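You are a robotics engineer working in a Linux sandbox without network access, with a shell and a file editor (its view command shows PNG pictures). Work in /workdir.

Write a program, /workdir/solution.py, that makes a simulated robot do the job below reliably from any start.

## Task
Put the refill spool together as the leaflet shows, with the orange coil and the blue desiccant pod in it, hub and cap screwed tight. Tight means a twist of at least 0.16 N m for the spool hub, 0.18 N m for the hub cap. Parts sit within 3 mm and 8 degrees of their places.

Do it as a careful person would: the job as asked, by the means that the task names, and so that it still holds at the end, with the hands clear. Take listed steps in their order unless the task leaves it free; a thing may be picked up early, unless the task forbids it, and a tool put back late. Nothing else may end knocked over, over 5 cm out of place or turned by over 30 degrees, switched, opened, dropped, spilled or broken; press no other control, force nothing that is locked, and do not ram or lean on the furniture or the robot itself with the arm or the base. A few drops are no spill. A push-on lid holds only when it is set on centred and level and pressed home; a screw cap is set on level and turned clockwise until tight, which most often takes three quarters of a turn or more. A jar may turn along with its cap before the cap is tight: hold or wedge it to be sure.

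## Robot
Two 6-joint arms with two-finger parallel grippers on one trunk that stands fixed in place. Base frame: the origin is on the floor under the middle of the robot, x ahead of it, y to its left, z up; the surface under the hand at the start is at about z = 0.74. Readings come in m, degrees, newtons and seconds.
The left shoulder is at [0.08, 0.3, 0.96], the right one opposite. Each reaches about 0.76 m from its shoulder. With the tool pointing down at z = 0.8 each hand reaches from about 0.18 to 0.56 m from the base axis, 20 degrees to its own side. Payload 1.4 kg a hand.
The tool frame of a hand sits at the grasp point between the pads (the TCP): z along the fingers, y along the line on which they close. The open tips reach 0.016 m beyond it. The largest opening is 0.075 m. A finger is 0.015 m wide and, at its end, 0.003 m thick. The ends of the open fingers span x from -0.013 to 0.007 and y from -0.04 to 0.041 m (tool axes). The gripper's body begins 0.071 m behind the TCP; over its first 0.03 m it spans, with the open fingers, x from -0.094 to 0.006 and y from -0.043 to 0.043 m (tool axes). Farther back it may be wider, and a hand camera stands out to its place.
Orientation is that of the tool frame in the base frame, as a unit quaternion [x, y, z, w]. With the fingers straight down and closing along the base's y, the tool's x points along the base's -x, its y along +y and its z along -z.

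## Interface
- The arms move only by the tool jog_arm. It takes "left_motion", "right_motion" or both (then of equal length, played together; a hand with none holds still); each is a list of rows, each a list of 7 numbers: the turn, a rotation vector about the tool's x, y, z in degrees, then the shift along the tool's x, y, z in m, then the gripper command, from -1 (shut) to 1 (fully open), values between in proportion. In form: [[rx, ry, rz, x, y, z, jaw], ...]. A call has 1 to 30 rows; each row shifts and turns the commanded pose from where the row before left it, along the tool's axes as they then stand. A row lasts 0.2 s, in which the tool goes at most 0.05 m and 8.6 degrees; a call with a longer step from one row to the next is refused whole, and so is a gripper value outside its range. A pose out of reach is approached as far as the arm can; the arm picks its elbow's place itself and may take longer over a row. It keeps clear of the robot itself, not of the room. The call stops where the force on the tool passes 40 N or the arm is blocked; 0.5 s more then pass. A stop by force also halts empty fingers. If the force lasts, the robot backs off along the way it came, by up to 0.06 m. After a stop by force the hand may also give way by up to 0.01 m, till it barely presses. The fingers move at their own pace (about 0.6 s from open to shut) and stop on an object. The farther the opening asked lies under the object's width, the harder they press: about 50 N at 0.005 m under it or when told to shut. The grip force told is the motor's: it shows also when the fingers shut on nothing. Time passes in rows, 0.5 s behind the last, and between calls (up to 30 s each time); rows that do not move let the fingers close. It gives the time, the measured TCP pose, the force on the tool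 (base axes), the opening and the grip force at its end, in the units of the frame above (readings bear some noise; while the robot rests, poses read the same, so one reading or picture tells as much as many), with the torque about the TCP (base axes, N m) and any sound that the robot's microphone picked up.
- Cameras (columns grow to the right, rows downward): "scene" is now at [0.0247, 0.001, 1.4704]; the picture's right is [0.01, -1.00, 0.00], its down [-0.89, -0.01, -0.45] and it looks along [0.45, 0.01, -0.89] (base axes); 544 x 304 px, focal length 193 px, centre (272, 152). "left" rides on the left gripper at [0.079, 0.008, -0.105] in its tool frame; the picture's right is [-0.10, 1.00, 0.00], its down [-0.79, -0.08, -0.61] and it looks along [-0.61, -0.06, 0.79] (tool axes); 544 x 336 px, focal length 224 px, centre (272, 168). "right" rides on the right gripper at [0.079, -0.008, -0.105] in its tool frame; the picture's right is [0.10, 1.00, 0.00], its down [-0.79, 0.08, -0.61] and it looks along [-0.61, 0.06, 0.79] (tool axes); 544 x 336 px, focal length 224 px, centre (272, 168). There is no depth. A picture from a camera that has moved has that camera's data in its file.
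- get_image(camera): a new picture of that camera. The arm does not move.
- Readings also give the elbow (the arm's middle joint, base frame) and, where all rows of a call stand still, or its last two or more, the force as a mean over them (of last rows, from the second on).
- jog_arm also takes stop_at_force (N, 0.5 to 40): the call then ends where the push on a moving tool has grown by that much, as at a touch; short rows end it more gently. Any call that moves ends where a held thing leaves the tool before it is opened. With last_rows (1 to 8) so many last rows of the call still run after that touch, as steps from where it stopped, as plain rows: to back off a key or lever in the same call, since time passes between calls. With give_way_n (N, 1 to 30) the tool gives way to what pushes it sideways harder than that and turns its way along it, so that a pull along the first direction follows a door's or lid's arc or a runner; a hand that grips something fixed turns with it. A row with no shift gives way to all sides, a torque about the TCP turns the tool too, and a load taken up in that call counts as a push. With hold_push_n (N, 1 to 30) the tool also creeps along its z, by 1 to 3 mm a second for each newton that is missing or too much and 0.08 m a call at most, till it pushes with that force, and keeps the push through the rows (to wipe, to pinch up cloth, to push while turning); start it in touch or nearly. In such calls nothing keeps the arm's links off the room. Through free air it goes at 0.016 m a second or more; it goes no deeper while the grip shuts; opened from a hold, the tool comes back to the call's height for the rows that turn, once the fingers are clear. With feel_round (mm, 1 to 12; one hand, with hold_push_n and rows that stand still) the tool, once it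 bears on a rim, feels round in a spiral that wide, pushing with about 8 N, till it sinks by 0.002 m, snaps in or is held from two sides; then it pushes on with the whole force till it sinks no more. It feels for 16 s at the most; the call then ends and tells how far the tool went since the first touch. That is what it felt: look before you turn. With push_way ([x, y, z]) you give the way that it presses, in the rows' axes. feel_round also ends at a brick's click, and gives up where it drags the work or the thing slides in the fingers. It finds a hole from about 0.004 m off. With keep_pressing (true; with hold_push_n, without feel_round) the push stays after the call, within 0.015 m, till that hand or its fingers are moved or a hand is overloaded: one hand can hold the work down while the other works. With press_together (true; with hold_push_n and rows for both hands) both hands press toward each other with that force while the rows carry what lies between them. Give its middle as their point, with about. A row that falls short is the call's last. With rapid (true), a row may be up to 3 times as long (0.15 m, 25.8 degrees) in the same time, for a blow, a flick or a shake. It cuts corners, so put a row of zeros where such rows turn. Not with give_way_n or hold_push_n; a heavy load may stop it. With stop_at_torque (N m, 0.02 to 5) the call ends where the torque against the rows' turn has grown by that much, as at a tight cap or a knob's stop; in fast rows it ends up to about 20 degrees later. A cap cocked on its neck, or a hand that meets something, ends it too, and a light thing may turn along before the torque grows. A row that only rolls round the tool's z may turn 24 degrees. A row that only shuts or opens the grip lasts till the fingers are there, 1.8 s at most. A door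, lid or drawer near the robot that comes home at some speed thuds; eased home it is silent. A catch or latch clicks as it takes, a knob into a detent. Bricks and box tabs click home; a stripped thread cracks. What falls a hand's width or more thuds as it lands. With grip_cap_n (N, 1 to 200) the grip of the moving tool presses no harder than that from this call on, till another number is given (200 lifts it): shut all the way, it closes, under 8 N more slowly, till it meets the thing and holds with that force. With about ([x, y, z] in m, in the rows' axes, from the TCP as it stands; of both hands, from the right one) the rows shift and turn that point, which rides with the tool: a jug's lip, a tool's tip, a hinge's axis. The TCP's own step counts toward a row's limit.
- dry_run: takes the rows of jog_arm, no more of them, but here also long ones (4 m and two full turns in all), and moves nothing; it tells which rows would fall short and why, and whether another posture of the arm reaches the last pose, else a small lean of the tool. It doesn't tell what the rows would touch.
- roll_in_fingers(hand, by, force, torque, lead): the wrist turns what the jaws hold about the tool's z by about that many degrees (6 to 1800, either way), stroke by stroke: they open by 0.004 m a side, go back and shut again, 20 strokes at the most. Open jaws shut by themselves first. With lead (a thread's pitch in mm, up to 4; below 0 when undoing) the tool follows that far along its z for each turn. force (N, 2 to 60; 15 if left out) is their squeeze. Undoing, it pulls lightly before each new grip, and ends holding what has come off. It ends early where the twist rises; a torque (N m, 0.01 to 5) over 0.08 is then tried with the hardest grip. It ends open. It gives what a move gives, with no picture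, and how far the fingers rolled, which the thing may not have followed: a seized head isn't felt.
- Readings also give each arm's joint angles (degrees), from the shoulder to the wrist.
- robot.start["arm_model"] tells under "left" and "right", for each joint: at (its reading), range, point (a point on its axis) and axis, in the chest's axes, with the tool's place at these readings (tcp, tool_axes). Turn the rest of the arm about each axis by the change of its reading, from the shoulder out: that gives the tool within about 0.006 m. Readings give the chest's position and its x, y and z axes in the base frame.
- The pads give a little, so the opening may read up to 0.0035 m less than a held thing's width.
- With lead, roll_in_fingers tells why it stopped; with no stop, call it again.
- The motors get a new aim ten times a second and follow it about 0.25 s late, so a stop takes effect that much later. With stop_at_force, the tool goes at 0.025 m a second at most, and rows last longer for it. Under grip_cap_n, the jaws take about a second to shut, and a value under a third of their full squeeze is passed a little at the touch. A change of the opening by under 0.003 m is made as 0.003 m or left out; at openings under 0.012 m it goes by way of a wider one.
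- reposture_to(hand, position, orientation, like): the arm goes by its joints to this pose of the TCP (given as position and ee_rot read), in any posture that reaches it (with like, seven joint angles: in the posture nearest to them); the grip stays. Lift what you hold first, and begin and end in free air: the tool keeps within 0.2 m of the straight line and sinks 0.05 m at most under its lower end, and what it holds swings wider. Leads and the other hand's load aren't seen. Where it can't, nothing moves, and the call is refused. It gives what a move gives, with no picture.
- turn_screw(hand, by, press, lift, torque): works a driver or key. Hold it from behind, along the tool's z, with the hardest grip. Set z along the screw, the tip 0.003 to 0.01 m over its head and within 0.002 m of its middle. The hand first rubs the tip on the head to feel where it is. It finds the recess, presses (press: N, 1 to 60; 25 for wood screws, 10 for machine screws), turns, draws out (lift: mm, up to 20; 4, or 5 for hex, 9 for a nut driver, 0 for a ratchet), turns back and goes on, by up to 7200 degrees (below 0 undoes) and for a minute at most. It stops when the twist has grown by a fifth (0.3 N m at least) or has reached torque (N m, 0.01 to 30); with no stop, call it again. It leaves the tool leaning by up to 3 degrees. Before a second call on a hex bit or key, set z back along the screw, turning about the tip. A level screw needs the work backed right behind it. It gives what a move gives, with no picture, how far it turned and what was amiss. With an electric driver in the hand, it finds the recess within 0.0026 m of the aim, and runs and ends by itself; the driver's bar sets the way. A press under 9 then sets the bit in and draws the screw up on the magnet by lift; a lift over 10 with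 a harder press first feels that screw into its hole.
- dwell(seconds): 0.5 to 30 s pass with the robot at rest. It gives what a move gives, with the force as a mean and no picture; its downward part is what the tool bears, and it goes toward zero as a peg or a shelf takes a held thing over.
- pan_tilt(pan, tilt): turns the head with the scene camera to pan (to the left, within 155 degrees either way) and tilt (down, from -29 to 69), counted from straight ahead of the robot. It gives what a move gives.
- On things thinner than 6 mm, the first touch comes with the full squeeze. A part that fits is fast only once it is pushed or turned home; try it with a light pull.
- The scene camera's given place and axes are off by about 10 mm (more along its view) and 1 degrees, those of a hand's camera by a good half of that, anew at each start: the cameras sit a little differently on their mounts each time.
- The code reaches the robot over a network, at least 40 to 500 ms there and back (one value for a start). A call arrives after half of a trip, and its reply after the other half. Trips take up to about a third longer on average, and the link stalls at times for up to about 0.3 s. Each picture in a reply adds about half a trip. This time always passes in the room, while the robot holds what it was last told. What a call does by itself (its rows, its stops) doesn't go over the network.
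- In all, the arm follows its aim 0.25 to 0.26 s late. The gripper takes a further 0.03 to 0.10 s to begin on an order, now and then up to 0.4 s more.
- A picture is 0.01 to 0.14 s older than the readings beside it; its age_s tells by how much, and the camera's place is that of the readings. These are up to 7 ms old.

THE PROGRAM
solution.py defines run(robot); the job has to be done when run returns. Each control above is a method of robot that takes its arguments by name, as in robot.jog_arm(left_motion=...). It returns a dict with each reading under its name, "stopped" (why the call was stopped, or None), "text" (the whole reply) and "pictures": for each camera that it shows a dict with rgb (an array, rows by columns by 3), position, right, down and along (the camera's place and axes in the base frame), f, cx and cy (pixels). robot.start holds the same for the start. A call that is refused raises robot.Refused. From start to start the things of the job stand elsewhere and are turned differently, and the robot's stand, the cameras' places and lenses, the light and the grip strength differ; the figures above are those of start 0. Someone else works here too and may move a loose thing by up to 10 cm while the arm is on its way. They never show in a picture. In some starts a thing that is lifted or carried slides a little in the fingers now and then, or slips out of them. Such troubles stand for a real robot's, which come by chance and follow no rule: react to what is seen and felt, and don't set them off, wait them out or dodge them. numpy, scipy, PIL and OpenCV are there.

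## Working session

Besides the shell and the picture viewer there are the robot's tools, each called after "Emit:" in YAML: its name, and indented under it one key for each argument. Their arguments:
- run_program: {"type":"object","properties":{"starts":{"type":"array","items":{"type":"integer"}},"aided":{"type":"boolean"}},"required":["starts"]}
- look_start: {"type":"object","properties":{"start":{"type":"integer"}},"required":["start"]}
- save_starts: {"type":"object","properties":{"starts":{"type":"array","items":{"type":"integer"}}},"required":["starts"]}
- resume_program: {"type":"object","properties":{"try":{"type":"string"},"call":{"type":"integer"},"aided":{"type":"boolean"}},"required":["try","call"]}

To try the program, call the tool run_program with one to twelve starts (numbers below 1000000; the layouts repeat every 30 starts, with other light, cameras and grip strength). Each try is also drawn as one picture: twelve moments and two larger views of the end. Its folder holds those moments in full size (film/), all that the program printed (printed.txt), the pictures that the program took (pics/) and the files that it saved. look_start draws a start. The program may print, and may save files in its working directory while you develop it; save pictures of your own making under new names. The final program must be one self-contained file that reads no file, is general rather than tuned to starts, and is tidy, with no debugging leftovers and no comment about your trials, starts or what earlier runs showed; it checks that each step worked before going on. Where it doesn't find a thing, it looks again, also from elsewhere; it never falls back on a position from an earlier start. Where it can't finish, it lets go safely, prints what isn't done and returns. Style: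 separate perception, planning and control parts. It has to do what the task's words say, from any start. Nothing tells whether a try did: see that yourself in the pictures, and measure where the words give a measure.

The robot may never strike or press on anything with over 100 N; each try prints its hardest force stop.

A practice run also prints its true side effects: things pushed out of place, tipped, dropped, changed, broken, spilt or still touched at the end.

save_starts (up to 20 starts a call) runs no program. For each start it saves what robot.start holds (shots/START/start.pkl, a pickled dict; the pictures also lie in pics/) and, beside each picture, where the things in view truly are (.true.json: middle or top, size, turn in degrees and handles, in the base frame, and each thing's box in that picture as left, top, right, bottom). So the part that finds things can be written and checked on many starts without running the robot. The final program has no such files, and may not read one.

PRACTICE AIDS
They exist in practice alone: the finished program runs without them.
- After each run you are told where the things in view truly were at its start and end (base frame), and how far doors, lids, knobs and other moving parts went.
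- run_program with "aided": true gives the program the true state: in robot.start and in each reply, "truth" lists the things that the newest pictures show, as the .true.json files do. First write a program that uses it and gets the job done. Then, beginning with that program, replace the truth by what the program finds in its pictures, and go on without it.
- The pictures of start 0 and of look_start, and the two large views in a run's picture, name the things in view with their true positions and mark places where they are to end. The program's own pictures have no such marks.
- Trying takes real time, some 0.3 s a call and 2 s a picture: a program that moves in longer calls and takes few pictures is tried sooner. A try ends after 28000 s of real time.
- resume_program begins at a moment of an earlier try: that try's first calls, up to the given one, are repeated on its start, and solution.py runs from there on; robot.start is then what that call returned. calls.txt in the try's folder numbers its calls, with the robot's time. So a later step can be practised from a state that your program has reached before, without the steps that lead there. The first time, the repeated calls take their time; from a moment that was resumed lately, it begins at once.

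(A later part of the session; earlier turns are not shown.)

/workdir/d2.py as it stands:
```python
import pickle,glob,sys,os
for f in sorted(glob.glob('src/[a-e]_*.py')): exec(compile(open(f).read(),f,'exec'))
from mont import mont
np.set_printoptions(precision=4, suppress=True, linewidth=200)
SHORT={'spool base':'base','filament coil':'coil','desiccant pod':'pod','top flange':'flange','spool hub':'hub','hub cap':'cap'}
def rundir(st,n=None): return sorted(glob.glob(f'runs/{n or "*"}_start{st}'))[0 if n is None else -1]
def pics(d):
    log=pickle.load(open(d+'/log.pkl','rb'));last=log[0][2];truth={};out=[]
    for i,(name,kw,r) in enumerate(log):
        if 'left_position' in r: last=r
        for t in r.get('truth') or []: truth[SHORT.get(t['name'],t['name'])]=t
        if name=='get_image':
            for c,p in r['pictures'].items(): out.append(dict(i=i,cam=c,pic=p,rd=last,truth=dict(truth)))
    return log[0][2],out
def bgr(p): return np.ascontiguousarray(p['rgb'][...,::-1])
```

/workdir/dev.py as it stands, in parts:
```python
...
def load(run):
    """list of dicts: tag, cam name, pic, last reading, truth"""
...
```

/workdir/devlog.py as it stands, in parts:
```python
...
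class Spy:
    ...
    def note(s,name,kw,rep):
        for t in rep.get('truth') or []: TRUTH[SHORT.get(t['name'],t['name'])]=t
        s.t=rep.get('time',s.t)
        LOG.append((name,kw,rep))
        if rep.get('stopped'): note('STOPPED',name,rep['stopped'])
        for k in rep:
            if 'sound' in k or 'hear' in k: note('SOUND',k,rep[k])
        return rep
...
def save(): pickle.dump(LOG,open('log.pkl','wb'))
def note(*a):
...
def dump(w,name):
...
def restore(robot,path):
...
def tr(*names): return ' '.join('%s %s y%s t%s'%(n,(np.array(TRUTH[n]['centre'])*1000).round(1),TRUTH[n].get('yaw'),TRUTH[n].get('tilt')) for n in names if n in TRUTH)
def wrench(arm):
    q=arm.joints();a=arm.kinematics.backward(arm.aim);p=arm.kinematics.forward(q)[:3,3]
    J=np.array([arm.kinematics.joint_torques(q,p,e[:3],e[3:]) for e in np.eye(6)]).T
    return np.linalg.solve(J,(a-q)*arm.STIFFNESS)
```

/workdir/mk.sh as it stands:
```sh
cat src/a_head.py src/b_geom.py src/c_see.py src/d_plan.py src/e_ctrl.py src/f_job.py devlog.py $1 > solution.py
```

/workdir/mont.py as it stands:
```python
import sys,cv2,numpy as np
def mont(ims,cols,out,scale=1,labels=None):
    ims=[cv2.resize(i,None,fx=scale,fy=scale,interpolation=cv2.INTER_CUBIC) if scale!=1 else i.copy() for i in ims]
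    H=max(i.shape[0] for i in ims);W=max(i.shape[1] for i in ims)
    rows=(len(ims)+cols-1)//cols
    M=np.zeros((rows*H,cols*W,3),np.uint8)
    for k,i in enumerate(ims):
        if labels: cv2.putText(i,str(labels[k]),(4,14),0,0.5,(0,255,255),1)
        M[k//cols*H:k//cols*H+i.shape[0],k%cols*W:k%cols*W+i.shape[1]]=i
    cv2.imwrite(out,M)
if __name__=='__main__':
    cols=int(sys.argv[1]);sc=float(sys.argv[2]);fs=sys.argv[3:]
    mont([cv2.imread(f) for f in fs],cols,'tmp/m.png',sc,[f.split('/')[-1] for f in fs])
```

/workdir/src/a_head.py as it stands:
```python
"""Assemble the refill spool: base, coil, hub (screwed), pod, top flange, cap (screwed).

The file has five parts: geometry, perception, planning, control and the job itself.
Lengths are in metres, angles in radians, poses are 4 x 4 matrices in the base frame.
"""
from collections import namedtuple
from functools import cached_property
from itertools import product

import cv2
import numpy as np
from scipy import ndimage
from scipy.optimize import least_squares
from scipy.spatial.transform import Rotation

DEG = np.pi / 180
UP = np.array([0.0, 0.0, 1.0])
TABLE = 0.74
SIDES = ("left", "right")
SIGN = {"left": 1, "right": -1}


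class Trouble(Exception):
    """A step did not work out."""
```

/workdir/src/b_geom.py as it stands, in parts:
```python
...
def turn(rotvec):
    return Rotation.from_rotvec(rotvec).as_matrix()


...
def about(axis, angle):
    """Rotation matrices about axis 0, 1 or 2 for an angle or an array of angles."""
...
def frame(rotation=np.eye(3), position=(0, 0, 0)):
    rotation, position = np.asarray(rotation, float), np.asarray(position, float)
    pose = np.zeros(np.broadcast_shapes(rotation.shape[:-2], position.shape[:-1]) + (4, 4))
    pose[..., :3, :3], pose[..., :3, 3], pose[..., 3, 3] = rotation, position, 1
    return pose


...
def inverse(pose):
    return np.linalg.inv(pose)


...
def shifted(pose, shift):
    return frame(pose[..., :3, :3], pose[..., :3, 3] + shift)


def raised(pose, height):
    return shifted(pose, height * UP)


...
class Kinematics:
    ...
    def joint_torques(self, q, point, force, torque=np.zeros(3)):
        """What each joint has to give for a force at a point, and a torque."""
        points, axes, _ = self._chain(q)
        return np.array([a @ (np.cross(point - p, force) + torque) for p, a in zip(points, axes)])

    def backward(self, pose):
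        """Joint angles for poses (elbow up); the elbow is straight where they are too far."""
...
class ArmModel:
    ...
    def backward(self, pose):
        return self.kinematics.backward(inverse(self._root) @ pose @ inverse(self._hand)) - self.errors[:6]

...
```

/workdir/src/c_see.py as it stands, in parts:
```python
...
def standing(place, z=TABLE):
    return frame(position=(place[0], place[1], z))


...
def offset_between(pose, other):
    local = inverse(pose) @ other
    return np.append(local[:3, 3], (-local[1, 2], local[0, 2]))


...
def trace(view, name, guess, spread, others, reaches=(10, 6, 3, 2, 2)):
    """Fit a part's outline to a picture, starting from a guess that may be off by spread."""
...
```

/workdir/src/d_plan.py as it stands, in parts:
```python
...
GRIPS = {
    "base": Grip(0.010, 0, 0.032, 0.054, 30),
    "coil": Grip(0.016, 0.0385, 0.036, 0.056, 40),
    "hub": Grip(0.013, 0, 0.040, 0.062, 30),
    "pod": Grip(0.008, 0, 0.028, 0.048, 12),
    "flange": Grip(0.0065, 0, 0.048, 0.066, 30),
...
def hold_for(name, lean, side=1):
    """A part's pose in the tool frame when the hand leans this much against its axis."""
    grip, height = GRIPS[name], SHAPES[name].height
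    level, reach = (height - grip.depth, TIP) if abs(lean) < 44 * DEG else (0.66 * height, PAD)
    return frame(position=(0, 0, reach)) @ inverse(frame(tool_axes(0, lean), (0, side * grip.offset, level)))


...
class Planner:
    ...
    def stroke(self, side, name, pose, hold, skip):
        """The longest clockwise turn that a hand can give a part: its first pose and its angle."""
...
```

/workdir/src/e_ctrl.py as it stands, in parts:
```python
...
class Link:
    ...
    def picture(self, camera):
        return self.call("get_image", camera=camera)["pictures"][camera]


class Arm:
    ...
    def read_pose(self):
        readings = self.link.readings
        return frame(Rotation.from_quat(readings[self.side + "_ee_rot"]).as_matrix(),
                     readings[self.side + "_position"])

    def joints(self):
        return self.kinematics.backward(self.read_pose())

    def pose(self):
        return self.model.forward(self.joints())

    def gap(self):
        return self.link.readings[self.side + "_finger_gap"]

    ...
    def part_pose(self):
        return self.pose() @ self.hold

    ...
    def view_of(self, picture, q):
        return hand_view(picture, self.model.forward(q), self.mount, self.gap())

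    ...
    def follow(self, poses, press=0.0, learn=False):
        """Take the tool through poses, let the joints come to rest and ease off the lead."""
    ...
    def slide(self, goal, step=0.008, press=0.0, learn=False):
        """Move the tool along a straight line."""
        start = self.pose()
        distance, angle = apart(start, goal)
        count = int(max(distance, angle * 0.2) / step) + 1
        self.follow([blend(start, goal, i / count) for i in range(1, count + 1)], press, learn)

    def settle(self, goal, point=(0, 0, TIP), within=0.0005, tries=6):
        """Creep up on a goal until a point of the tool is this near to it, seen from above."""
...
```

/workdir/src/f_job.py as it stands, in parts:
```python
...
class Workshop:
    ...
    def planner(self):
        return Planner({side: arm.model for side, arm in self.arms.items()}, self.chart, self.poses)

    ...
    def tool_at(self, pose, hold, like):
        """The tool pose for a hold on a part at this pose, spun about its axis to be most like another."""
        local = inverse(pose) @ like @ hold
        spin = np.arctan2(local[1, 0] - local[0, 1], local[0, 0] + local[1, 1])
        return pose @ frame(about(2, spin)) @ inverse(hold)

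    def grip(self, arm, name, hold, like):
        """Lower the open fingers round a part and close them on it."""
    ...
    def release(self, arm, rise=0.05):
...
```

```bash
cd /workdir; cat > exp10.py <<'E'
def run(robot):
    w=restore(robot,'/workdir/runs/016_start1/hover.pkl');arm=w.arms['left']
    def st(tag,pic=False):
        if pic: w.link.picture('left')
        p=arm.part_pose();note(tag,((p-seat)[:3,3]*1000).round(1),'tilt',(p[:2,2]/DEG).round(1),'q6 %.1f'%(arm.joints()[5]/DEG),wrench(arm).round(2),arm.gap(),tr('hub','base','coil') if pic else '')
    try:
        seat=w.seat('hub')
        first,angle=w.planner.stroke('left','hub',seat,arm.hold,w.stack)
        tool=w.tool_at(seat,arm.hold,arm.pose())
        arm.slide(raised(tool,.039),.004);arm.settle(raised(tool,.038),arm.hold[:3,3]);st('hover',1)
        for z in (.028,.018,.010,.004):
            arm.slide(raised(tool,z),.003);st('z%d'%(z*1000),1)
        arm.follow([w.tool_at(shifted(seat,(0,0,arm.part_pose()[2,3]-seat[2,3])),arm.hold,tool)]*3,press=10);st('press',1)
        for k in range(24):
            p=arm.part_pose();here=w.tool_at(standing(seat[:2,3],p[2,3]),arm.hold,arm.pose())@arm.hold
            if arm.joints()[5]<-95*DEG: break
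            arm.follow([here@frame(about(2,-a*DEG))@inverse(arm.hold) for a in (4,8,12)],press=12);st('turn',k%2)
        dump(w,'s1')
    except Exception: note(traceback.format_exc())
    finally: save()
E
sh mk.sh exp10.py
```

```text
(no output)
```

Emit:
resume_program:
  try: "016_start1"
  call: 116
  aided: true

```text
start 1: the program ran to its end; ended at 317 s after 27 calls; force stops 0; side effects: sp hub is still touched; picture: runs/017_start1/film.png
truly, at the start (base frame, m): spool base middle [0.336, 0.128, 0.748], turned 176.0 degrees; filament coil middle [0.497, 0.165, 0.757], turned -78.0 degrees; desiccant pod middle [0.41, -0.136, 0.765], turned -91.0 degrees; top flange middle [0.436, -0.269, 0.746], turned -23.0 degrees; spool hub middle [0.335, 0.283, 0.76], turned -92.0 degrees; hub cap middle [0.311, -0.12, 0.75], turned 58.0 degrees
truly, at the end (base frame, m): spool base middle [0.336, 0.127, 0.748], turned 176.0 degrees; filament coil middle [0.336, 0.127, 0.761], turned -88.0 degrees; desiccant pod middle [0.41, -0.136, 0.765], turned -91.0 degrees; top flange middle [0.436, -0.269, 0.746], turned -23.0 degrees; spool hub middle [0.335, 0.127, 0.778], turned -53.0 degrees; hub cap middle [0.311, -0.12, 0.75], turned 58.0 degrees; spool leaflet middle [0.688, -0.061, 0.873], turned -93.0 degrees
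```

```bash
cd /workdir; ls -d runs/* | tail -1; cat $(ls -d runs/* | tail -1)/out.txt
```

```text
runs/017_start1
5 284s hover [ 0.3  0.  38.6] tilt [-0.1  0.2] q6 -4.7 [ 0.59 -0.17  0.37  0.05  0.16 -0.01] 0.0394 hub [336. 127. 809.] y37.0 t1 base [336. 128. 748.] y176.0 t0 coil [337. 128. 761.] y-88.0 t0
7 286s z28 [ 0.3 -0.3 28.2] tilt [-0.3  0.3] q6 -4.8 [ 4.03 -3.07  0.77  0.8   1.07  0.03] 0.0394 hub [336. 127. 799.] y37.0 t2 base [336. 128. 748.] y176.0 t0 coil [337. 128. 761.] y-88.0 t0
9 289s z18 [ 0.5  0.1 17.7] tilt [-0.1  0. ] q6 -4.7 [ 0.02 -0.11  0.64  0.04  0.04 -0.02] 0.0394 hub [336. 127. 788.] y37.0 t1 base [336. 128. 748.] y176.0 t0 coil [337. 128. 761.] y-88.0 t0
11 292s z10 [ 1.  -0.   9.3] tilt [-0.2  0.2] q6 -4.6 [ 1.43 -1.54  1.27  0.42  0.48 -0.  ] 0.0394 hub [336. 127. 780.] y37.0 t1 base [336. 128. 749.] y176.0 t1 coil [336. 127. 762.] y-88.0 t1
13 294s z4 [ 0.8 -0.5  8.2] tilt [-0.3  0.2] q6 -4.7 [ 1.97 -1.45 -3.24  0.22  0.26  0.  ] 0.0394 hub [336. 127. 779.] y37.0 t0 base [336. 127. 748.] y176.0 t0 coil [336. 127. 761.] y-88.0 t0
15 297s press [-0.5 -0.3  7.3] tilt [0.1 0.2] q6 -4.6 [ 0.63 -0.68 -8.89  0.25  0.26 -0.  ] 0.0394 hub [336. 127. 779.] y37.0 t0 base [336. 127. 748.] y176.0 t0 coil [336. 127. 761.] y-88.0 t0
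16 300s turn [-1.4 -0.   6.9] tilt [ 0.4 -0.1] q6 -15.8 [ -1.48   1.97 -11.71  -0.4   -0.38  -0.15] 0.0394 
18 302s turn [-1.4 -0.1  6.4] tilt [ 0.4 -0. ] q6 -27.2 [ -1.15   1.26 -11.56  -0.22  -0.28  -0.1 ] 0.0394 hub [336. 127. 779.] y15.0 t0 base [336. 127. 748.] y176.0 t0 coil [336. 127. 761.] y-88.0 t0
19 305s turn [-1.5  0.6  6.2] tilt [ 0.4 -0.3] q6 -38.7 [ -1.3    1.73 -11.88  -0.36  -0.35  -0.11] 0.0394 
21 307s turn [-1.   0.4  6.4] tilt [ 0.2 -0.3] q6 -50.2 [ -0.21   1.36 -12.04  -0.24  -0.09  -0.15] 0.0394 hub [336. 127. 779.] y-8.0 t0 base [336. 127. 748.] y176.0 t0 coil [336. 127. 761.] y-88.0 t0
22 310s turn [-1.6  0.7  6.1] tilt [ 0.5 -0.4] q6 -61.9 [ -1.87   2.27 -11.8   -0.48  -0.51  -0.11] 0.0394 
24 312s turn [-2.1  0.9  5.9] tilt [ 0.5 -0.1] q6 -73.8 [  0.66  -0.06 -11.78   0.1    0.13  -0.14] 0.0394 hub [336. 127. 779.] y-30.0 t0 base [336. 127. 748.] y176.0 t0 coil [336. 127. 761.] y-88.0 t0
25 315s turn [-2.3  1.3  5.8] tilt [ 0.5 -0.1] q6 -85.8 [  0.85  -0.49 -11.88   0.18   0.16  -0.12] 0.0394 
27 317s turn [-2.7  1.1  5.6] tilt [ 0.6 -0.3] q6 -97.6 [ -0.03   0.63 -11.84  -0.08  -0.08  -0.11] 0.0394 hub [335. 127. 778.] y-53.0 t0 base [336. 127. 748.] y176.0 t0 coil [336. 127. 761.] y-88.0 t0
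27 317s DUMP s1
```

```bash
cd /workdir; cat > exp10.py <<'E'
def run(robot):
    w=restore(robot,'/workdir/runs/017_start1/s1.pkl');arm=w.arms['left']
    def st(tag,pic=False):
        if pic: w.link.picture('left')
        p=arm.part_pose();note(tag,((p-seat)[:3,3]*1000).round(1),'q6 %.1f'%(arm.joints()[5]/DEG),wrench(arm)[[2,5]].round(2),w.link.readings['left_wrist_torque'][2],arm.gap(),tr('hub','base') if pic else '')
    try:
        seat=w.seat('hub');hold=hold_for('hub',15*DEG);n=0
        for s in range(5):
            z=arm.part_pose()[2,3];w.release(arm,0);w.poses['hub']=standing(seat[:2,3],z)
            first,angle=w.planner.stroke('left','hub',w.poses['hub'],hold,w.stack)
            now=w.tool_at(w.poses['hub'],hold,arm.pose());back=(arm.model.backward(first)[5]-arm.joints()[5])
            arm.follow([now@hold@frame(about(2,a))@inverse(hold) for a in np.linspace(0,back,28)[1:]])
            w.grip(arm,'hub',hold,first);st('grip',1)
            while arm.joints()[5]>-85*DEG and n<14:
                p=arm.part_pose();here=w.tool_at(standing(seat[:2,3],p[2,3]),arm.hold,arm.pose())@arm.hold
                hard=wrench(arm)[5]<-.2;n+=hard
                if n==1: dump(w,'s2')
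                arm.follow([here@frame(about(2,-a*DEG))@inverse(arm.hold) for a in ((2+.5*n,) if hard else (4,8,12))],press=12);st('turn',hard)
            if n>=14: break
    except Exception: note(traceback.format_exc())
    finally: save()
E
sh mk.sh exp10.py
```

```text
(no output)
```

Emit:
resume_program:
  try: "017_start1"
  call: 143
  aided: true

```text
start 1: the program ran to its end; ended at 492 s after 95 calls; force stops 0; side effects: sp coil is still touched; sp hub is still touched; picture: runs/018_start1/film.png
truly, at the start (base frame, m): spool base middle [0.336, 0.128, 0.748], turned 176.0 degrees; filament coil middle [0.497, 0.165, 0.757], turned -78.0 degrees; desiccant pod middle [0.41, -0.136, 0.765], turned -91.0 degrees; top flange middle [0.436, -0.269, 0.746], turned -23.0 degrees; spool hub middle [0.335, 0.283, 0.76], turned -92.0 degrees; hub cap middle [0.311, -0.12, 0.75], turned 58.0 degrees
truly, at the end (base frame, m): spool base middle [0.331, 0.138, 0.748], turned 135.0 degrees; filament coil middle [0.332, 0.138, 0.761], turned -134.0 degrees; desiccant pod middle [0.41, -0.136, 0.765], turned -91.0 degrees; top flange middle [0.436, -0.269, 0.746], turned -23.0 degrees; spool hub middle [0.332, 0.138, 0.776], turned 159.0 degrees; hub cap middle [0.311, -0.12, 0.75], turned 58.0 degrees; spool leaflet middle [0.688, -0.061, 0.873], turned -93.0 degrees
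```

```bash
cd /workdir; tail -2 runs/017_start1/calls.txt; ls -d runs/* | tail -1; cat $(ls -d runs/* | tail -1)/out.txt
```

```text
142 316.9 s jog_arm
143 317.2 s get_image
runs/018_start1
6 332s grip hub [0.23 0.31 0.87] 0.0396 25.9
7 332s grip [0.  0.  5.4] q6 95.9 [ 0.64 -0.  ] -0.02 0.0396 hub [336. 127. 779.] y-53.0 t0 base [336. 127. 748.] y176.0 t0
8 335s turn [-1.9  0.5  3.3] q6 84.2 [-10.6    0.01] 0.02 0.0396 
9 337s turn [-1.9 -0.1  2.9] q6 72.5 [-11.88  -0.  ] 0.07 0.0396 
10 339s turn [-2.1  0.1  2.7] q6 60.9 [-12.06   0.03] 0.07 0.0394 
11 342s turn [-2.4  0.6  2.4] q6 49.2 [-12.15  -0.03] 0.03 0.0394 
12 344s turn [-1.9  0.3  2.4] q6 37.6 [-12.38  -0.05] 0.05 0.0394 
13 346s turn [-2.5  0.2  2.5] q6 26.2 [-12.41  -0.08] 0.03 0.0394 
14 348s turn [-2.7  0.4  2.3] q6 14.8 [-12.25  -0.05] 0.03 0.0394 
15 351s turn [-2.7  0.7  2. ] q6 3.4 [-12.18  -0.09] 0.05 0.0394 
16 353s turn [-2.8  1.2  1.7] q6 -7.6 [-12.42  -0.17] 0.11 0.0394 
17 355s turn [-3.   1.5  1.6] q6 -19.0 [-12.52  -0.11] 0.12 0.0394 
18 357s turn [-3.7  1.1  1.4] q6 -30.4 [-12.48  -0.12] 0.05 0.0394 
19 360s turn [-2.7  2.   1.3] q6 -42.0 [-12.5   -0.12] 0.08 0.0394 
20 362s turn [-2.7  2.1  1.4] q6 -53.7 [-12.55  -0.1 ] 0.06 0.0394 
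21 364s turn [-3.1  2.7  0.8] q6 -65.6 [-12.11  -0.1 ] 0.05 0.0396 
22 366s turn [-2.5  2.5  0.9] q6 -77.4 [-12.47  -0.14] 0.09 0.0396 
23 368s turn [-2.9  2.6  0.9] q6 -89.3 [-12.46  -0.06] 0.03 0.0396 
31 386s grip hub [ 0.41  0.26 -0.09] 0.0398 30.8
32 386s grip [0.  0.  0.9] q6 95.8 [0.54 0.07] 0.01 0.0398 hub [334. 128. 778.] y126.0 t0 base [334. 128. 748.] y175.0 t0
33 389s turn [-2.6  0.2 -1.2] q6 83.8 [-10.6    0.21] 0.04 0.0398 
34 391s turn [-2.9 -0.5 -1.4] q6 71.9 [-12.14   0.12] 0.0 0.0398 
35 394s turn [-3.  -0.  -1.4] q6 59.9 [-12.46   0.06] 0.06 0.0398 
36 396s turn [-3.9 -0.3 -1.6] q6 48.3 [-12.38  -0.03] 0.05 0.0398 
37 398s turn [-4.3  0.6 -1.9] q6 36.5 [-12.48   0.03] 0.09 0.0398 
38 400s turn [-4.6  0.5 -1.8] q6 24.8 [-12.91   0.02] 0.04 0.0398 
39 403s turn [-4.8  0.9 -1.8] q6 13.5 [-12.89  -0.08] 0.05 0.0398 
40 405s turn [-5.   1.4 -2.1] q6 2.1 [-12.76  -0.08] 0.09 0.0398 
41 407s turn [-5.5  2.  -2.1] q6 -9.1 [-13.11  -0.15] 0.04 0.0398 
42 409s turn [-5.4  2.9 -2.1] q6 -20.3 [-13.27  -0.16] 0.09 0.0398 
43 412s turn [-5.3  3.  -2.3] q6 -31.5 [-12.84  -0.18] 0.1 0.0398 
44 414s turn [-5.1  3.7 -2.4] q6 -42.9 [-12.99  -0.12] 0.11 0.0398 
45 416s turn [-4.9  4.2 -2.7] q6 -54.4 [-12.76  -0.13] 0.07 0.0398 
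46 418s turn [-5.   3.8 -2.7] q6 -65.9 [-12.83  -0.11] 0.05 0.0398 
47 421s turn [-4.2  4.5 -2.8] q6 -77.7 [-12.68  -0.16] 0.04 0.0398 
48 423s turn [-4.1  4.4 -2.8] q6 -89.5 [-12.6   -0.13] 0.06 0.0398 
58 444s grip hub [0.5  1.11 1.32] 0.0399 25.6
59 444s grip [ 0.   0.  -2.8] q6 95.7 [-0.19 -0.04] -0.01 0.0399 hub [335. 128. 777.] y-57.0 t0 base [335. 128. 748.] y175.0 t0
60 447s turn [-5.2 -0.7 -4.6] q6 83.7 [-11.2    0.12] 0.07 0.0399 
61 449s turn [-8.4 -0.5 -4.8] q6 72.5 [-13.11   0.01] 0.13 0.0399 
62 451s turn [-9.4  0.1 -4.9] q6 61.3 [-13.47  -0.11] 0.12 0.0399 
63 453s turn [-10.4   1.1  -4.9] q6 50.2 [-13.9   -0.14] 0.17 0.0399 
64 456s turn [-11.    1.6  -4.5] q6 39.6 [-14.52  -0.22] 0.16 0.0399 
64 456s DUMP s2
66 457s turn [-10.9   1.9  -4.7] q6 38.2 [-13.99  -0.18] 0.19 0.0399 hub [328. 128. 776.] y-113.0 t0 base [328. 128. 748.] y155.0 t0
66 457s DUMP s2
67 460s turn [-12.5   2.5  -4.8] q6 27.4 [-14.42  -0.24] 0.15 0.0399 
69 462s turn [-12.4   2.8  -4.8] q6 25.1 [-14.52  -0.19] 0.09 0.0399 hub [327. 129. 776.] y-126.0 t0 base [327. 129. 748.] y154.0 t0
70 464s turn [-14.    5.3  -5.1] q6 14.4 [-14.81  -0.24] 0.21 0.0399 
72 466s turn [-13.9   5.5  -5.2] q6 11.7 [-14.99  -0.15] 0.11 0.0399 hub [326. 131. 776.] y-139.0 t0 base [326. 131. 748.] y150.0 t0
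73 469s turn [-14.3   5.9  -4.9] q6 1.2 [-15.34  -0.29] 0.16 0.0399 
75 470s turn [-14.1   6.3  -4.9] q6 -1.8 [-15.13  -0.24] 0.12 0.0399 hub [326. 131. 776.] y-152.0 t0 base [326. 131. 748.] y150.0 t0
77 472s turn [-13.8   6.6  -4.8] q6 -4.8 [-15.13  -0.31] 0.18 0.0399 hub [326. 131. 776.] y-156.0 t0 base [326. 131. 748.] y150.0 t0
79 474s turn [-13.7   7.   -4.9] q6 -8.4 [-14.99  -0.32] 0.19 0.0399 hub [326. 131. 776.] y-159.0 t0 base [326. 131. 748.] y149.0 t0
81 476s turn [-13.4   7.2  -5.2] q6 -12.3 [-14.73  -0.32] 0.23 0.0399 hub [326. 132. 776.] y-163.0 t0 base [326. 132. 748.] y149.0 t0
83 479s turn [-13.1   8.5  -5.4] q6 -17.1 [-14.79  -0.27] 0.18 0.0399 hub [326. 133. 776.] y-168.0 t0 base [326. 133. 748.] y148.0 t0
85 481s turn [-12.5   9.6  -5.1] q6 -21.5 [-15.21  -0.41] 0.28 0.0399 hub [327. 134. 776.] y-172.0 t0 base [327. 134. 748.] y146.0 t0
87 483s turn [-11.4  10.4  -5.3] q6 -26.5 [-14.64  -0.39] 0.25 0.0399 hub [328. 134. 776.] y-177.0 t0 base [328. 134. 748.] y143.0 t0
89 485s turn [-10.9  11.3  -5.3] q6 -31.8 [-14.72  -0.42] 0.27 0.0399 hub [328. 135. 776.] y177.0 t0 base [328. 135. 748.] y142.0 t0
91 487s turn [-9.7 12.9 -5.1] q6 -37.9 [-14.72  -0.38] 0.27 0.0399 hub [329. 136. 776.] y172.0 t0 base [329. 136. 748.] y140.0 t0
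93 489s turn [-8.7 13.7 -5.3] q6 -44.3 [-14.22  -0.4 ] 0.23 0.0399 hub [329. 137. 776.] y165.0 t0 base [329. 137. 748.] y138.0 t0
95 491s turn [-6.6 14.8 -5.4] q6 -51.3 [-13.9   -0.39] 0.19 0.0399 hub [332. 138. 776.] y159.0 t0 base [331. 138. 748.] y135.0 t0
```

```bash
cd /workdir; python3 - <<'E'
import pickle,collections
log=pickle.load(open('runs/018_start1/log.pkl','rb'))
print(collections.Counter(k for n,kw,r in log for k in r if not k.startswith(('left_','right_'))))
print(set(l for n,kw,r in log for l in r['text'].split('\n') if not l.startswith(('left','right','time','chest','head'))))
E
cat > exp10.py <<'E'
def work(arm,axis):
    q=arm.joints();a=arm.kinematics.backward(arm.aim);T=arm.pose();c=frame(position=axis)
    dq=(arm.model.backward(c@frame(about(2,-1e-3))@inverse(c)@T)-q)/1e-3
    return ((a-q)*arm.STIFFNESS*dq)
def run(robot):
    w=restore(robot,'/workdir/runs/017_start1/s1.pkl');arm=w.arms['left']
    def st(tag,pic=False):
        if pic: w.link.picture('left')
        p=arm.part_pose();k=work(arm,p[:3,3]);T=TRUTH
        note(tag,((p-seat)[:3,3]*1000).round(1),'q6 %.1f'%(arm.joints()[5]/DEG),wrench(arm)[[2,5]].round(2),'%.2f %.2f'%(k.sum(),k[5]),w.link.readings['left_wrist_torque'][2],*([(np.array(T['hub']['centre'])*1000).round(),T['base']['yaw'],(T['base']['yaw']-T['hub']['yaw'])%360] if pic else []))
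    try:
        seat=w.seat('hub');hold=hold_for('hub',15*DEG);n=0
        GRIPS['hub']=GRIPS['hub']._replace(force=60)
        for s in range(8):
            w.release(arm,0);w.poses['hub']=standing(seat[:2,3],TABLE+.009)
            first,angle=w.planner.stroke('left','hub',w.poses['hub'],hold,w.stack)
            now=w.tool_at(w.poses['hub'],hold,arm.pose());back=(arm.model.backward(first)[5]-arm.joints()[5])
            arm.follow([now@hold@frame(about(2,a))@inverse(hold) for a in np.linspace(0,back,28)[1:]])
            w.grip(arm,'hub',hold,first);st('grip',1);dump(w,'g%d'%s)
            while arm.joints()[5]>-85*DEG and n<12:
                p=arm.part_pose();here=w.tool_at(standing(seat[:2,3],p[2,3]),arm.hold,arm.pose())@arm.hold
                hard=n or work(arm,p[:3,3]).sum()>.25;n+=hard
                arm.follow([here@frame(about(2,-a*DEG))@inverse(arm.hold) for a in ((3,6) if hard else (5,10,15,20,25,30))],press=28);st('turn',hard)
            if n>=12: break
    except Exception: note(traceback.format_exc())
    finally: save()
E
sh mk.sh exp10.py
```

```text
Counter({'stopped': 96, 'text': 96, 'truth': 96, 'pictures': 96, 'time': 79, 'chest position': 79, 'chest axes': 79, 'head pan, tilt': 79, "left joints allow a turn about the tool's z of": 78, 'taken': 18, 'arm_model': 1})
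{'taken'}
```

Emit:
resume_program:
  try: "017_start1"
  call: 143
  aided: true

```text
start 1: the program ran to its end; ended at 351 s after 20 calls; force stops 0; side effects: sp hub is still touched; picture: runs/019_start1/film.png
truly, at the start (base frame, m): spool base middle [0.336, 0.128, 0.748], turned 176.0 degrees; filament coil middle [0.497, 0.165, 0.757], turned -78.0 degrees; desiccant pod middle [0.41, -0.136, 0.765], turned -91.0 degrees; top flange middle [0.436, -0.269, 0.746], turned -23.0 degrees; spool hub middle [0.335, 0.283, 0.76], turned -92.0 degrees; hub cap middle [0.311, -0.12, 0.75], turned 58.0 degrees
truly, at the end (base frame, m): spool base middle [0.335, 0.128, 0.748], turned 176.0 degrees; filament coil middle [0.335, 0.127, 0.761], turned -88.0 degrees; desiccant pod middle [0.41, -0.136, 0.765], turned -91.0 degrees; top flange middle [0.436, -0.269, 0.746], turned -23.0 degrees; spool hub middle [0.335, 0.128, 0.778], turned -111.0 degrees; hub cap middle [0.311, -0.12, 0.75], turned 58.0 degrees; spool leaflet middle [0.688, -0.061, 0.873], turned -93.0 degrees
```

```bash
cd /workdir; cat $(ls -d runs/* | tail -1)/out.txt
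```

```text
8 335s grip hub [ 0.27  0.63 -0.68] 0.0393 53.4
9 335s grip [-0. -0.  6.] q6 95.7 [-0.47  0.04] 0.02 0.01 -0.01 [336. 127. 779.] 176.0 229.0
9 335s DUMP g0
10 338s turn [-8.3  1.5  0.7] q6 65.5 [-25.02   0.04] 0.39 0.21 0.02
12 340s turn [-10.5   2.1  -2.6] q6 59.8 [-27.05   0.  ] 0.39 0.16 0.02 [335. 127. 778.] 176.0 263.0
14 343s turn [-10.    2.8  -2.9] q6 53.5 [-29.54   0.1 ] 0.38 0.07 0.03 [335. 127. 778.] 176.0 270.0
16 345s turn [-10.3   3.1  -3.2] q6 47.5 [-29.74   0.03] 0.42 0.10 0.01 [335. 128. 778.] 176.0 275.0
18 348s turn [-10.2   2.9  -3.4] q6 41.8 [-29.87   0.05] 0.50 0.12 0.06 [335. 128. 778.] 176.0 281.0
20 350s turn [-10.6   3.   -3.6] q6 35.6 [-29.93   0.1 ] 0.44 0.04 0.07 [335. 128. 778.] 176.0 287.0
```

```bash
cd /workdir; cat > t5.py <<'E'
from d2 import *
def restore(path):
    d=pickle.load(open(path,'rb'))
    def back(x):
        if isinstance(x,dict): return {k:back(v) for k,v in x.items()}
        if isinstance(x,tuple) and len(x)==3 and isinstance(x[0],str) and x[0]=='OBJ':
            o=object.__new__(globals()[x[1]]);o.__dict__.update(back(x[2]));return o
        return x
    d=back(d);A={}
    class L: pass
    for s,a in d['arms'].items(): A[s]=object.__new__(Arm);A[s].__dict__.update(a);A[s].link=L
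    return d,A,L
if __name__=='__main__':
    d,A,L=restore('runs/019_start1/g0.pkl');a=A['left']
    s,P=pics('runs/019_start1');ims=[]
    for p in P:
        L.readings=p['rd'];T=a.pose();print(p['i'],(T[:3,3]*1000).round(1),(a.part_pose()[:2,2]/DEG).round(1),(a.joints()/DEG).round(1),((a.kinematics.backward(a.read_pose())-a.joints())).round(3),a.gap())
        ims.append(bgr(p['pic']))
    mont([ims[0],ims[1],ims[2],ims[-1]],2,'tmp/m.png')
E
python3 t5.py
```

```text
9 [321.7 122.2 805.8] [-0.  0.] [-35.8  21.4  28.9 -52.2  16.9  95.7] [0. 0. 0. 0. 0. 0.] 0.0393
12 [310.8 126.4 797.3] [ 1.6 -0.1] [-35.7  19.5  34.4 -63.5  13.9  59.8] [0. 0. 0. 0. 0. 0.] 0.0393
14 [311.  127.5 797. ] [ 1.4 -0.2] [-35.6  19.1  35.2 -65.3  13.1  53.5] [0. 0. 0. 0. 0. 0.] 0.0393
16 [310.7 128.3 796.8] [ 1.6 -0.3] [-35.4  18.8  35.7 -66.6  12.1  47.5] [0. 0. 0. 0. 0. 0.] 0.0393
18 [310.4 128.7 796.5] [ 1.3 -0.2] [-35.4  18.4  36.5 -68.4  11.1  41.8] [0. 0. 0. 0. 0. 0.] 0.0393
20 [310.2 129.4 796.4] [ 1.6 -0. ] [-35.1  18.2  36.8 -69.4   9.5  35.6] [0. 0. 0. 0. 0. 0.] 0.0393
```

View /workdir/tmp/m.png

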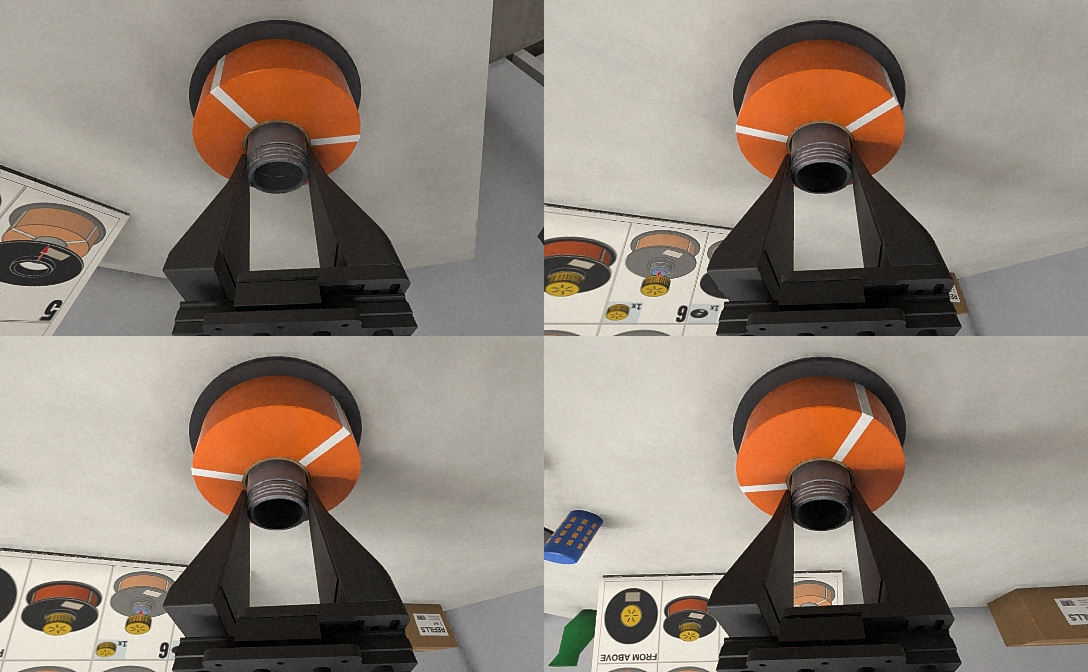

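```bash
cd /workdir; cat > t6.py <<'E'
from t5 import *
d,A,L=restore('runs/016_start1/hover.pkl');a=A['left']
X=[];Y=[]
for run,st in (('017','runs/016_start1/hover.pkl'),('018','runs/017_start1/s1.pkl'),('019','runs/017_start1/s1.pkl')):
    aim=restore(st)[1]['left'].aim
    for n,kw,r in pickle.load(open(f'runs/{run}_start1/log.pkl','rb')):
        if n!='jog_arm': continue
        for row in kw['left_motion']: aim=aim@frame(turn(np.array(row[:3])*DEG),row[3:6])
        L.readings=r;q=a.joints();p=a.read_pose()[:3,3]
        X.append(a.kinematics.backward(aim)-q);Y.append(a.kinematics.joint_torques(q,p,-np.array(r['left_contact_force']),-np.array(r['left_wrist_torque'])))
X=np.array(X);Y=np.array(Y)
for j in range(6):
    k=np.polyfit(X[:,j],Y[:,j],1);print(j,k.round(2),(Y[:,j]-np.polyval(k,X[:,j])).std().round(3),(X[:,j].std()/DEG).round(2))
print(np.linalg.lstsq(X,Y,rcond=None)[0].T.round(1))
# flex
for run in ('017','018','019'):
    s,P=pics(f'runs/{run}_start1')
    for p in P:
        L.readings=p['rd'];q=a.joints();v=a.view_of(p['pic'],q);T=p['truth'];off=np.array([-.0115,-.0005])
        base=standing(T['base']['centre'][:2]+off);o={'base':base,'coil':raised(base,.004)}
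        G=[trace(v,n,o[n],np.array([.01,.01,.01,.05,.05]),o,(20,12,6,3,2,2)) for n in o]
        print(run,p['i'],np.round(p['rd']['left_contact_force']),'q6 %.0f'%(q[5]/DEG),*[(offset_between(o[g.name],g.pose)*[1e3,1e3,1e3,57,57]).round(1) for g in G if g])
E
python3 t6.py
```

```text
0 [31.68 -0.01] 0.204 0.14
1 [67.92  0.04] 0.708 1.7
2 [79.02  0.6 ] 0.452 1.12
3 [3.82 0.2 ] 0.409 1.25
4 [9.95 0.02] 0.112 0.56
5 [6.62 0.03] 0.067 0.62
[[ 34.3  -1.1   4.2  -2.1   6.1  -1.8]
 [-15.1  36.9  61.3  -5.4  -7.6 -13.3]
 [  2.1   2.7  73.5   4.5   4.3 -29.4]
 [  7.1 -16.8  26.7   8.4   5.3 -18. ]
 [ 12.2  -2.    2.7   0.4  12.3  -2.4]
 [  5.    2.5  -1.8  -1.   -1.7  10.1]]
017 5 [-0. -0.  0.] q6 -5 [ 0.1 -0.2  0.5  0.2  0.1] [0.1 0.1 0.9 0.9 1. ]
017 7 [-1.  2. -0.] q6 -5 [-0.1 -0.3  0.3 -0.1  0.1] [-0.1 -0.1  0.4  0.4  0.9]
017 9 [1. 0. 0.] q6 -5 [ 0.  -0.   0.6 -0.1 -0.1] [0.1 0.  0.5 0.4 0.6]
017 11 [1. 0. 1.] q6 -5 [ 0.4 -0.5  1.2  0.1 -0.5] [-0.1 -0.2  1.1  0.5  0. ]
017 13 [0. 0. 3.] q6 -5 [-0.2 -0.3  0.3 -0.3 -0.1] [-0.4 -0.1 -0.  -0.3 -0.3]
017 15 [ 1. -1.  9.] q6 -5 [-1.6 -0.1 -0.4 -0.5  0.1] [-1.9  0.1 -0.9 -0.2  0.3]
017 18 [ 2. -2. 13.] q6 -27 [-2.2  0.1 -0.9 -0.5  0.5] [-2.2  0.4 -1.4 -0.7 -0. ]
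017 21 [ 1. -1. 13.] q6 -50 [-1.6  0.6 -0.8 -0.6  0.3] [-1.4  1.2 -1.1 -0.8  0.3]
017 24 [-0. -1. 12.] q6 -74 [-2.4  1.4 -0.9 -0.5  0.5] [-2.   1.6 -1.5 -0.8  0.7]
017 27 [ 1. -0. 12.] q6 -98 [-2.4  1.3 -0.5 -1.   0.3] [-1.9  1.5 -1.4 -0.9  0.5]
018 7 [ 1. -1.  0.] q6 96 [-0.3  0.5  0.6 -0.  -0.1] [-0.7 -0.6  0.6 -1.1  0.5]
018 32 [ 2. -0. -1.] q6 96 [ 1.1  0.7  0.7  0.  -0.1] [ 0.8 -0.5  0.5 -1.2  0.6]
018 59 [ 2. -3.  1.] q6 96 [ 1.   0.5  0.7  0.1 -0.2] [ 0.2 -0.5  0.6 -1.   0.5]
018 66 [-1. -1. 13.] q6 38 [-0.7  1.6 -0.9 -0.2  0.1] [-2.1  2.4 -0.9  0.2  1.9]
018 69 [-0. -1. 14.] q6 25 [-0.4  0.9 -1.  -0.2  0.1] [-1.4  1.8 -1.   0.2  1.6]
018 72 [-1. -2. 15.] q6 12 [-0.7  0.7 -1.2 -0.3  0. ] [-1.3  1.8 -1.3  0.4  1.3]
018 75 [ 1. -1. 14.] q6 -2 [-0.9  0.6 -1.  -0.3  0.3] [-1.1  1.6 -1.1  0.5  1.2]
018 77 [ 0. -2. 15.] q6 -5 [-0.8  0.7 -0.9 -0.3  0.2] [-0.5  1.4 -1.4 -0.7 -0.4]
018 79 [-0. -2. 14.] q6 -8 [-0.7  0.9 -0.9 -0.4  0.4] [-0.5  1.6 -1.4 -0.6 -0.1]
018 81 [-2. -3. 15.] q6 -12 [-0.7 -0.2 -1.1 -0.6  0.3] [-0.3  0.6 -1.7 -0.9 -0.2]
018 83 [-2. -1. 15.] q6 -17 [-0.4 -0.1 -1.3 -0.6  0.3] [ 0.1  0.4 -1.9 -0.8 -0.3]
018 85 [-1. -2. 14.] q6 -21 [-1.  -0.4 -0.9 -0.7  0.3] [-0.4  0.1 -1.6 -1.  -0.2]
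018 87 [ 1. -0. 14.] q6 -26 [-1.2  0.3 -1.  -0.8  0.3] [-0.7  0.7 -1.7 -1.  -0.1]
018 89 [-2. -0. 15.] q6 -32 [-0.9 -0.2 -1.  -0.8  0.2] [-0.5  0.3 -1.6 -1.  -0.1]
018 91 [ 1. -1. 14.] q6 -38 [-0.9 -0.1 -0.9 -0.6  0.4] [-0.4  0.4 -1.4 -0.9  0. ]
018 93 [-2. -0. 14.] q6 -44 [-0.4 -0.4 -1.2 -0.4  0.5] [ 0.2 -0.1 -1.6 -1.2  0.1]
018 95 [-0. -0. 15.] q6 -51 [-0.7 -0.8 -1.4 -0.3  0.5] [-0.1 -0.6 -1.8 -1.1  0.2]
019 9 [ 0.  0. -0.] q6 96 [ 0.3  1.   0.3  0.  -0.1] [-0.3 -0.   0.2 -1.1  0.6]
019 12 [-1.  1. 26.] q6 60 [-9.1  2.7 -7.8  0.2  1.6] [-10.2   2.   -7.6  -0.2   3.3]
019 14 [-1.  0. 27.] q6 53 [-8.5  3.3 -7.8  0.3  1.6] [-9.6  2.8 -7.6 -0.1  3.1]
019 16 [-1. -1. 27.] q6 48 [-8.7  2.5 -7.9  0.2  1.7] [-9.8  2.1 -7.7  0.   3.2]
019 18 [ 0.  1. 27.] q6 42 [-8.8  2.2 -7.8  0.1  1.6] [-9.8  1.9 -7.7  0.1  3. ]
019 20 [-1.  2. 27.] q6 36 [-9.1  2.3 -7.7  0.1  1.7] [-10.1   2.1  -7.7   0.3   3.2]
```

```bash
cd /workdir; cat > t7.py <<'E'
from t5 import *
d,A,L=restore('runs/016_start1/hover.pkl');a=A['left']
X=[];Y=[];Js=[]
for run,st in (('016',None),('017','runs/016_start1/hover.pkl'),('018','runs/017_start1/s1.pkl'),('019','runs/017_start1/s1.pkl')):
    log=pickle.load(open(f'runs/{run}_start1/log.pkl','rb'));L.readings=log[0][2]
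    aim=restore(st)[1]['left'].aim if st else a.read_pose()
    for n,kw,r in log:
        if n!='jog_arm' or 'left_motion' not in kw: continue
        for row in kw['left_motion']: aim=aim@frame(turn(np.array(row[:3])*DEG),row[3:6])
        if np.abs(kw['left_motion'][-1][:3]).max()>3: continue
        L.readings=r;q=a.joints();p=a.read_pose()[:3,3]
        X.append(a.kinematics.backward(aim)-q);Y.append(-np.r_[r['left_contact_force'],r['left_wrist_torque']])
        Js.append(np.array([a.kinematics.joint_torques(q,p,e[:3],e[3:]) for e in np.eye(6)]))
X=np.array(X);Y=np.array(Y);Js=np.array(Js);print(len(X))
sig=np.array([.5]*3+[.025]*3)
def pred(x):
    K=np.exp(x[:6]);lam=np.diag(np.repeat(np.exp(x[6:8]),3)**2);off=x[8:14]*DEG
    return np.array([np.linalg.solve(J@J.T+lam,J@(K*(d-off))) for J,d in zip(Js,X)])
r=least_squares(lambda x:((pred(x)-Y)/sig).ravel(),np.r_[np.log([80,80,80,10,10,10,.02,.02]),np.zeros(6)],loss='soft_l1')
print(np.exp(r.x[:8]),r.x[8:],(pred(r.x)-Y).std(0))
print(np.c_[Y,pred(r.x)][-40::3].round(2))
E
python3 t7.py
```

```text
174
[1476854.6237       0.4237       0.0056  239773.9973 4660471.9449 3952280.6307  764788.1889     849.1727] [  0.0755 129.644    0.4407   1.3899   0.0263  -0.0222] [1.7602 1.1081 7.1299 0.0693 0.0644 0.0334]
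[[ -2.5    2.5    1.8    0.05  -0.05  -0.     0.     0.     0.     0.02  -0.02  -0.02]
 [ -2.2    3.    -0.7   -0.03  -0.14   0.01   0.     0.     0.     0.02  -0.02  -0.01]
 [  3.    -1.1  -11.     0.1    0.05  -0.12   0.     0.    -0.     0.06  -0.    -0.13]
 [  1.     1.2  -13.2    0.14   0.07  -0.19   0.     0.    -0.     0.05  -0.    -0.14]
 [  1.4    0.5  -12.8   -0.14  -0.07  -0.21   0.     0.     0.     0.03  -0.01  -0.15]
 [ -0.9    0.8  -14.1   -0.22  -0.02  -0.12   0.    -0.     0.    -0.02   0.    -0.12]
 [  2.     2.9  -14.8   -0.42   0.14  -0.23   0.    -0.     0.    -0.04   0.01  -0.17]
 [ -1.1    0.5  -14.2   -0.23   0.05  -0.25  -0.    -0.    -0.    -0.11   0.05  -0.22]
 [  2.2    0.2  -14.3   -0.22   0.34  -0.23  -0.    -0.    -0.    -0.2    0.1   -0.22]
 [  0.1   -0.3   -1.    -0.05  -0.01   0.02   0.    -0.     0.    -0.01  -0.    -0.  ]
 [ -2.     1.3   -0.9    0.06  -0.02   0.02   0.     0.     0.     0.04  -0.01  -0.05]
 [ -0.1   -0.1    0.1    0.05  -0.02   0.01   0.     0.     0.     0.02  -0.03  -0.01]
 [  1.    -0.4  -26.7   -0.13   0.07  -0.03  -0.    -0.    -0.    -0.07   0.08  -0.05]
 [  1.4   -1.8  -27.4   -0.01   0.22  -0.07  -0.    -0.    -0.    -0.03   0.05  -0.04]]
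```

```bash
cd /workdir; sed -i '/^sig=/,$d' t7.py; cat >> t7.py <<'E'
sig=np.array([.5]*3+[.025]*3)
for lf,lt in ((0,0),(.02,.02),(.05,.05),(.1,.1),(.02,.2),(.02,.5),(0.001,.5),(.001,1)):
    lam=np.diag(np.repeat([lf,lt],3)**2)
    M=np.array([np.linalg.solve(J@J.T+lam,J) for J in Js])
    Am=np.concatenate([M*X[:,None,:],M],2)/sig[None,:,None]
    k=np.linalg.lstsq(Am.reshape(-1,12),(Y/sig).ravel(),rcond=None)[0]
    print(lf,lt,k[:6].round(1),k[6:].round(2),((Am@k)*sig-Y).std(0).round(3))
T=np.einsum('nej,ne->nj',Js,Y)
for j in range(6):
    m=abs(Y[:,2])<5
    for mm in (m,~m):
        k=np.polyfit(X[mm,j],T[mm,j],1);print(j,k.round(2),(T[mm,j]-np.polyval(k,X[mm,j])).std().round(3),(X[mm,j].std()/DEG).round(2),end=' | ')
    print()
E
python3 t7.py
```

```text
174
0 0 [11.2 20.3 11.8 -6.3  3.9  4.9] [ 0.04  0.53  0.72  0.22  0.02 -0.  ] [1.532 0.994 4.919 0.139 0.17  0.058]
0.02 0.02 [11.4 20.8 12.4 -6.4  4.   5. ] [ 0.03  0.52  0.7   0.21  0.02 -0.  ] [1.516 0.985 4.888 0.139 0.17  0.058]
0.05 0.05 [12.5 22.9 15.3 -6.5  4.2  5.3] [ 0.02  0.51  0.65  0.14  0.01 -0.  ] [1.457 0.948 4.762 0.14  0.171 0.056]
0.1 0.1 [16.1 27.9 24.1 -7.2  4.6  6.3] [-0.01  0.54  0.59 -0.01 -0.01  0.01] [1.358 0.886 4.588 0.143 0.17  0.049]
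0.02 0.2 [13.  25.3 16.2 -7.   4.5  5.3] [ 0.03  0.52  0.7   0.19  0.02 -0.  ] [1.504 0.971 4.428 0.139 0.17  0.058]
0.02 0.5 [19.6 40.  29.5 -8.6  7.   6.8] [0.03 0.44 0.71 0.19 0.02 0.  ] [1.546 0.987 2.998 0.125 0.149 0.055]
0.001 0.5 [19.3 39.7 29.1 -8.5  7.   6.8] [0.04 0.44 0.72 0.2  0.02 0.  ] [1.558 0.993 2.994 0.125 0.148 0.055]
0.001 1 [32.2 57.  54.3 -4.1 15.  12.2] [0.04 0.19 0.61 0.18 0.02 0.01] [1.425 0.951 1.822 0.09  0.102 0.043]
0 [1.35 0.04] 0.208 0.13 | 0 [32.28 -0.01] 0.22 0.13 | 
1 [-15.9    0.11] 0.377 0.37 | 1 [57.16  0.77] 0.644 1.08 | 
2 [86.33  0.36] 0.532 0.39 | 2 [71.67  0.83] 0.423 0.69 | 
3 [-30.27   0.05] 0.46 0.43 | 3 [1.72 0.32] 0.316 1.25 | 
4 [3.03 0.02] 0.117 0.45 | 4 [11.8   0.06] 0.112 0.59 | 
5 [ 9.15 -0.01] 0.085 0.29 | 5 [6.74 0.04] 0.053 0.51 | 
```

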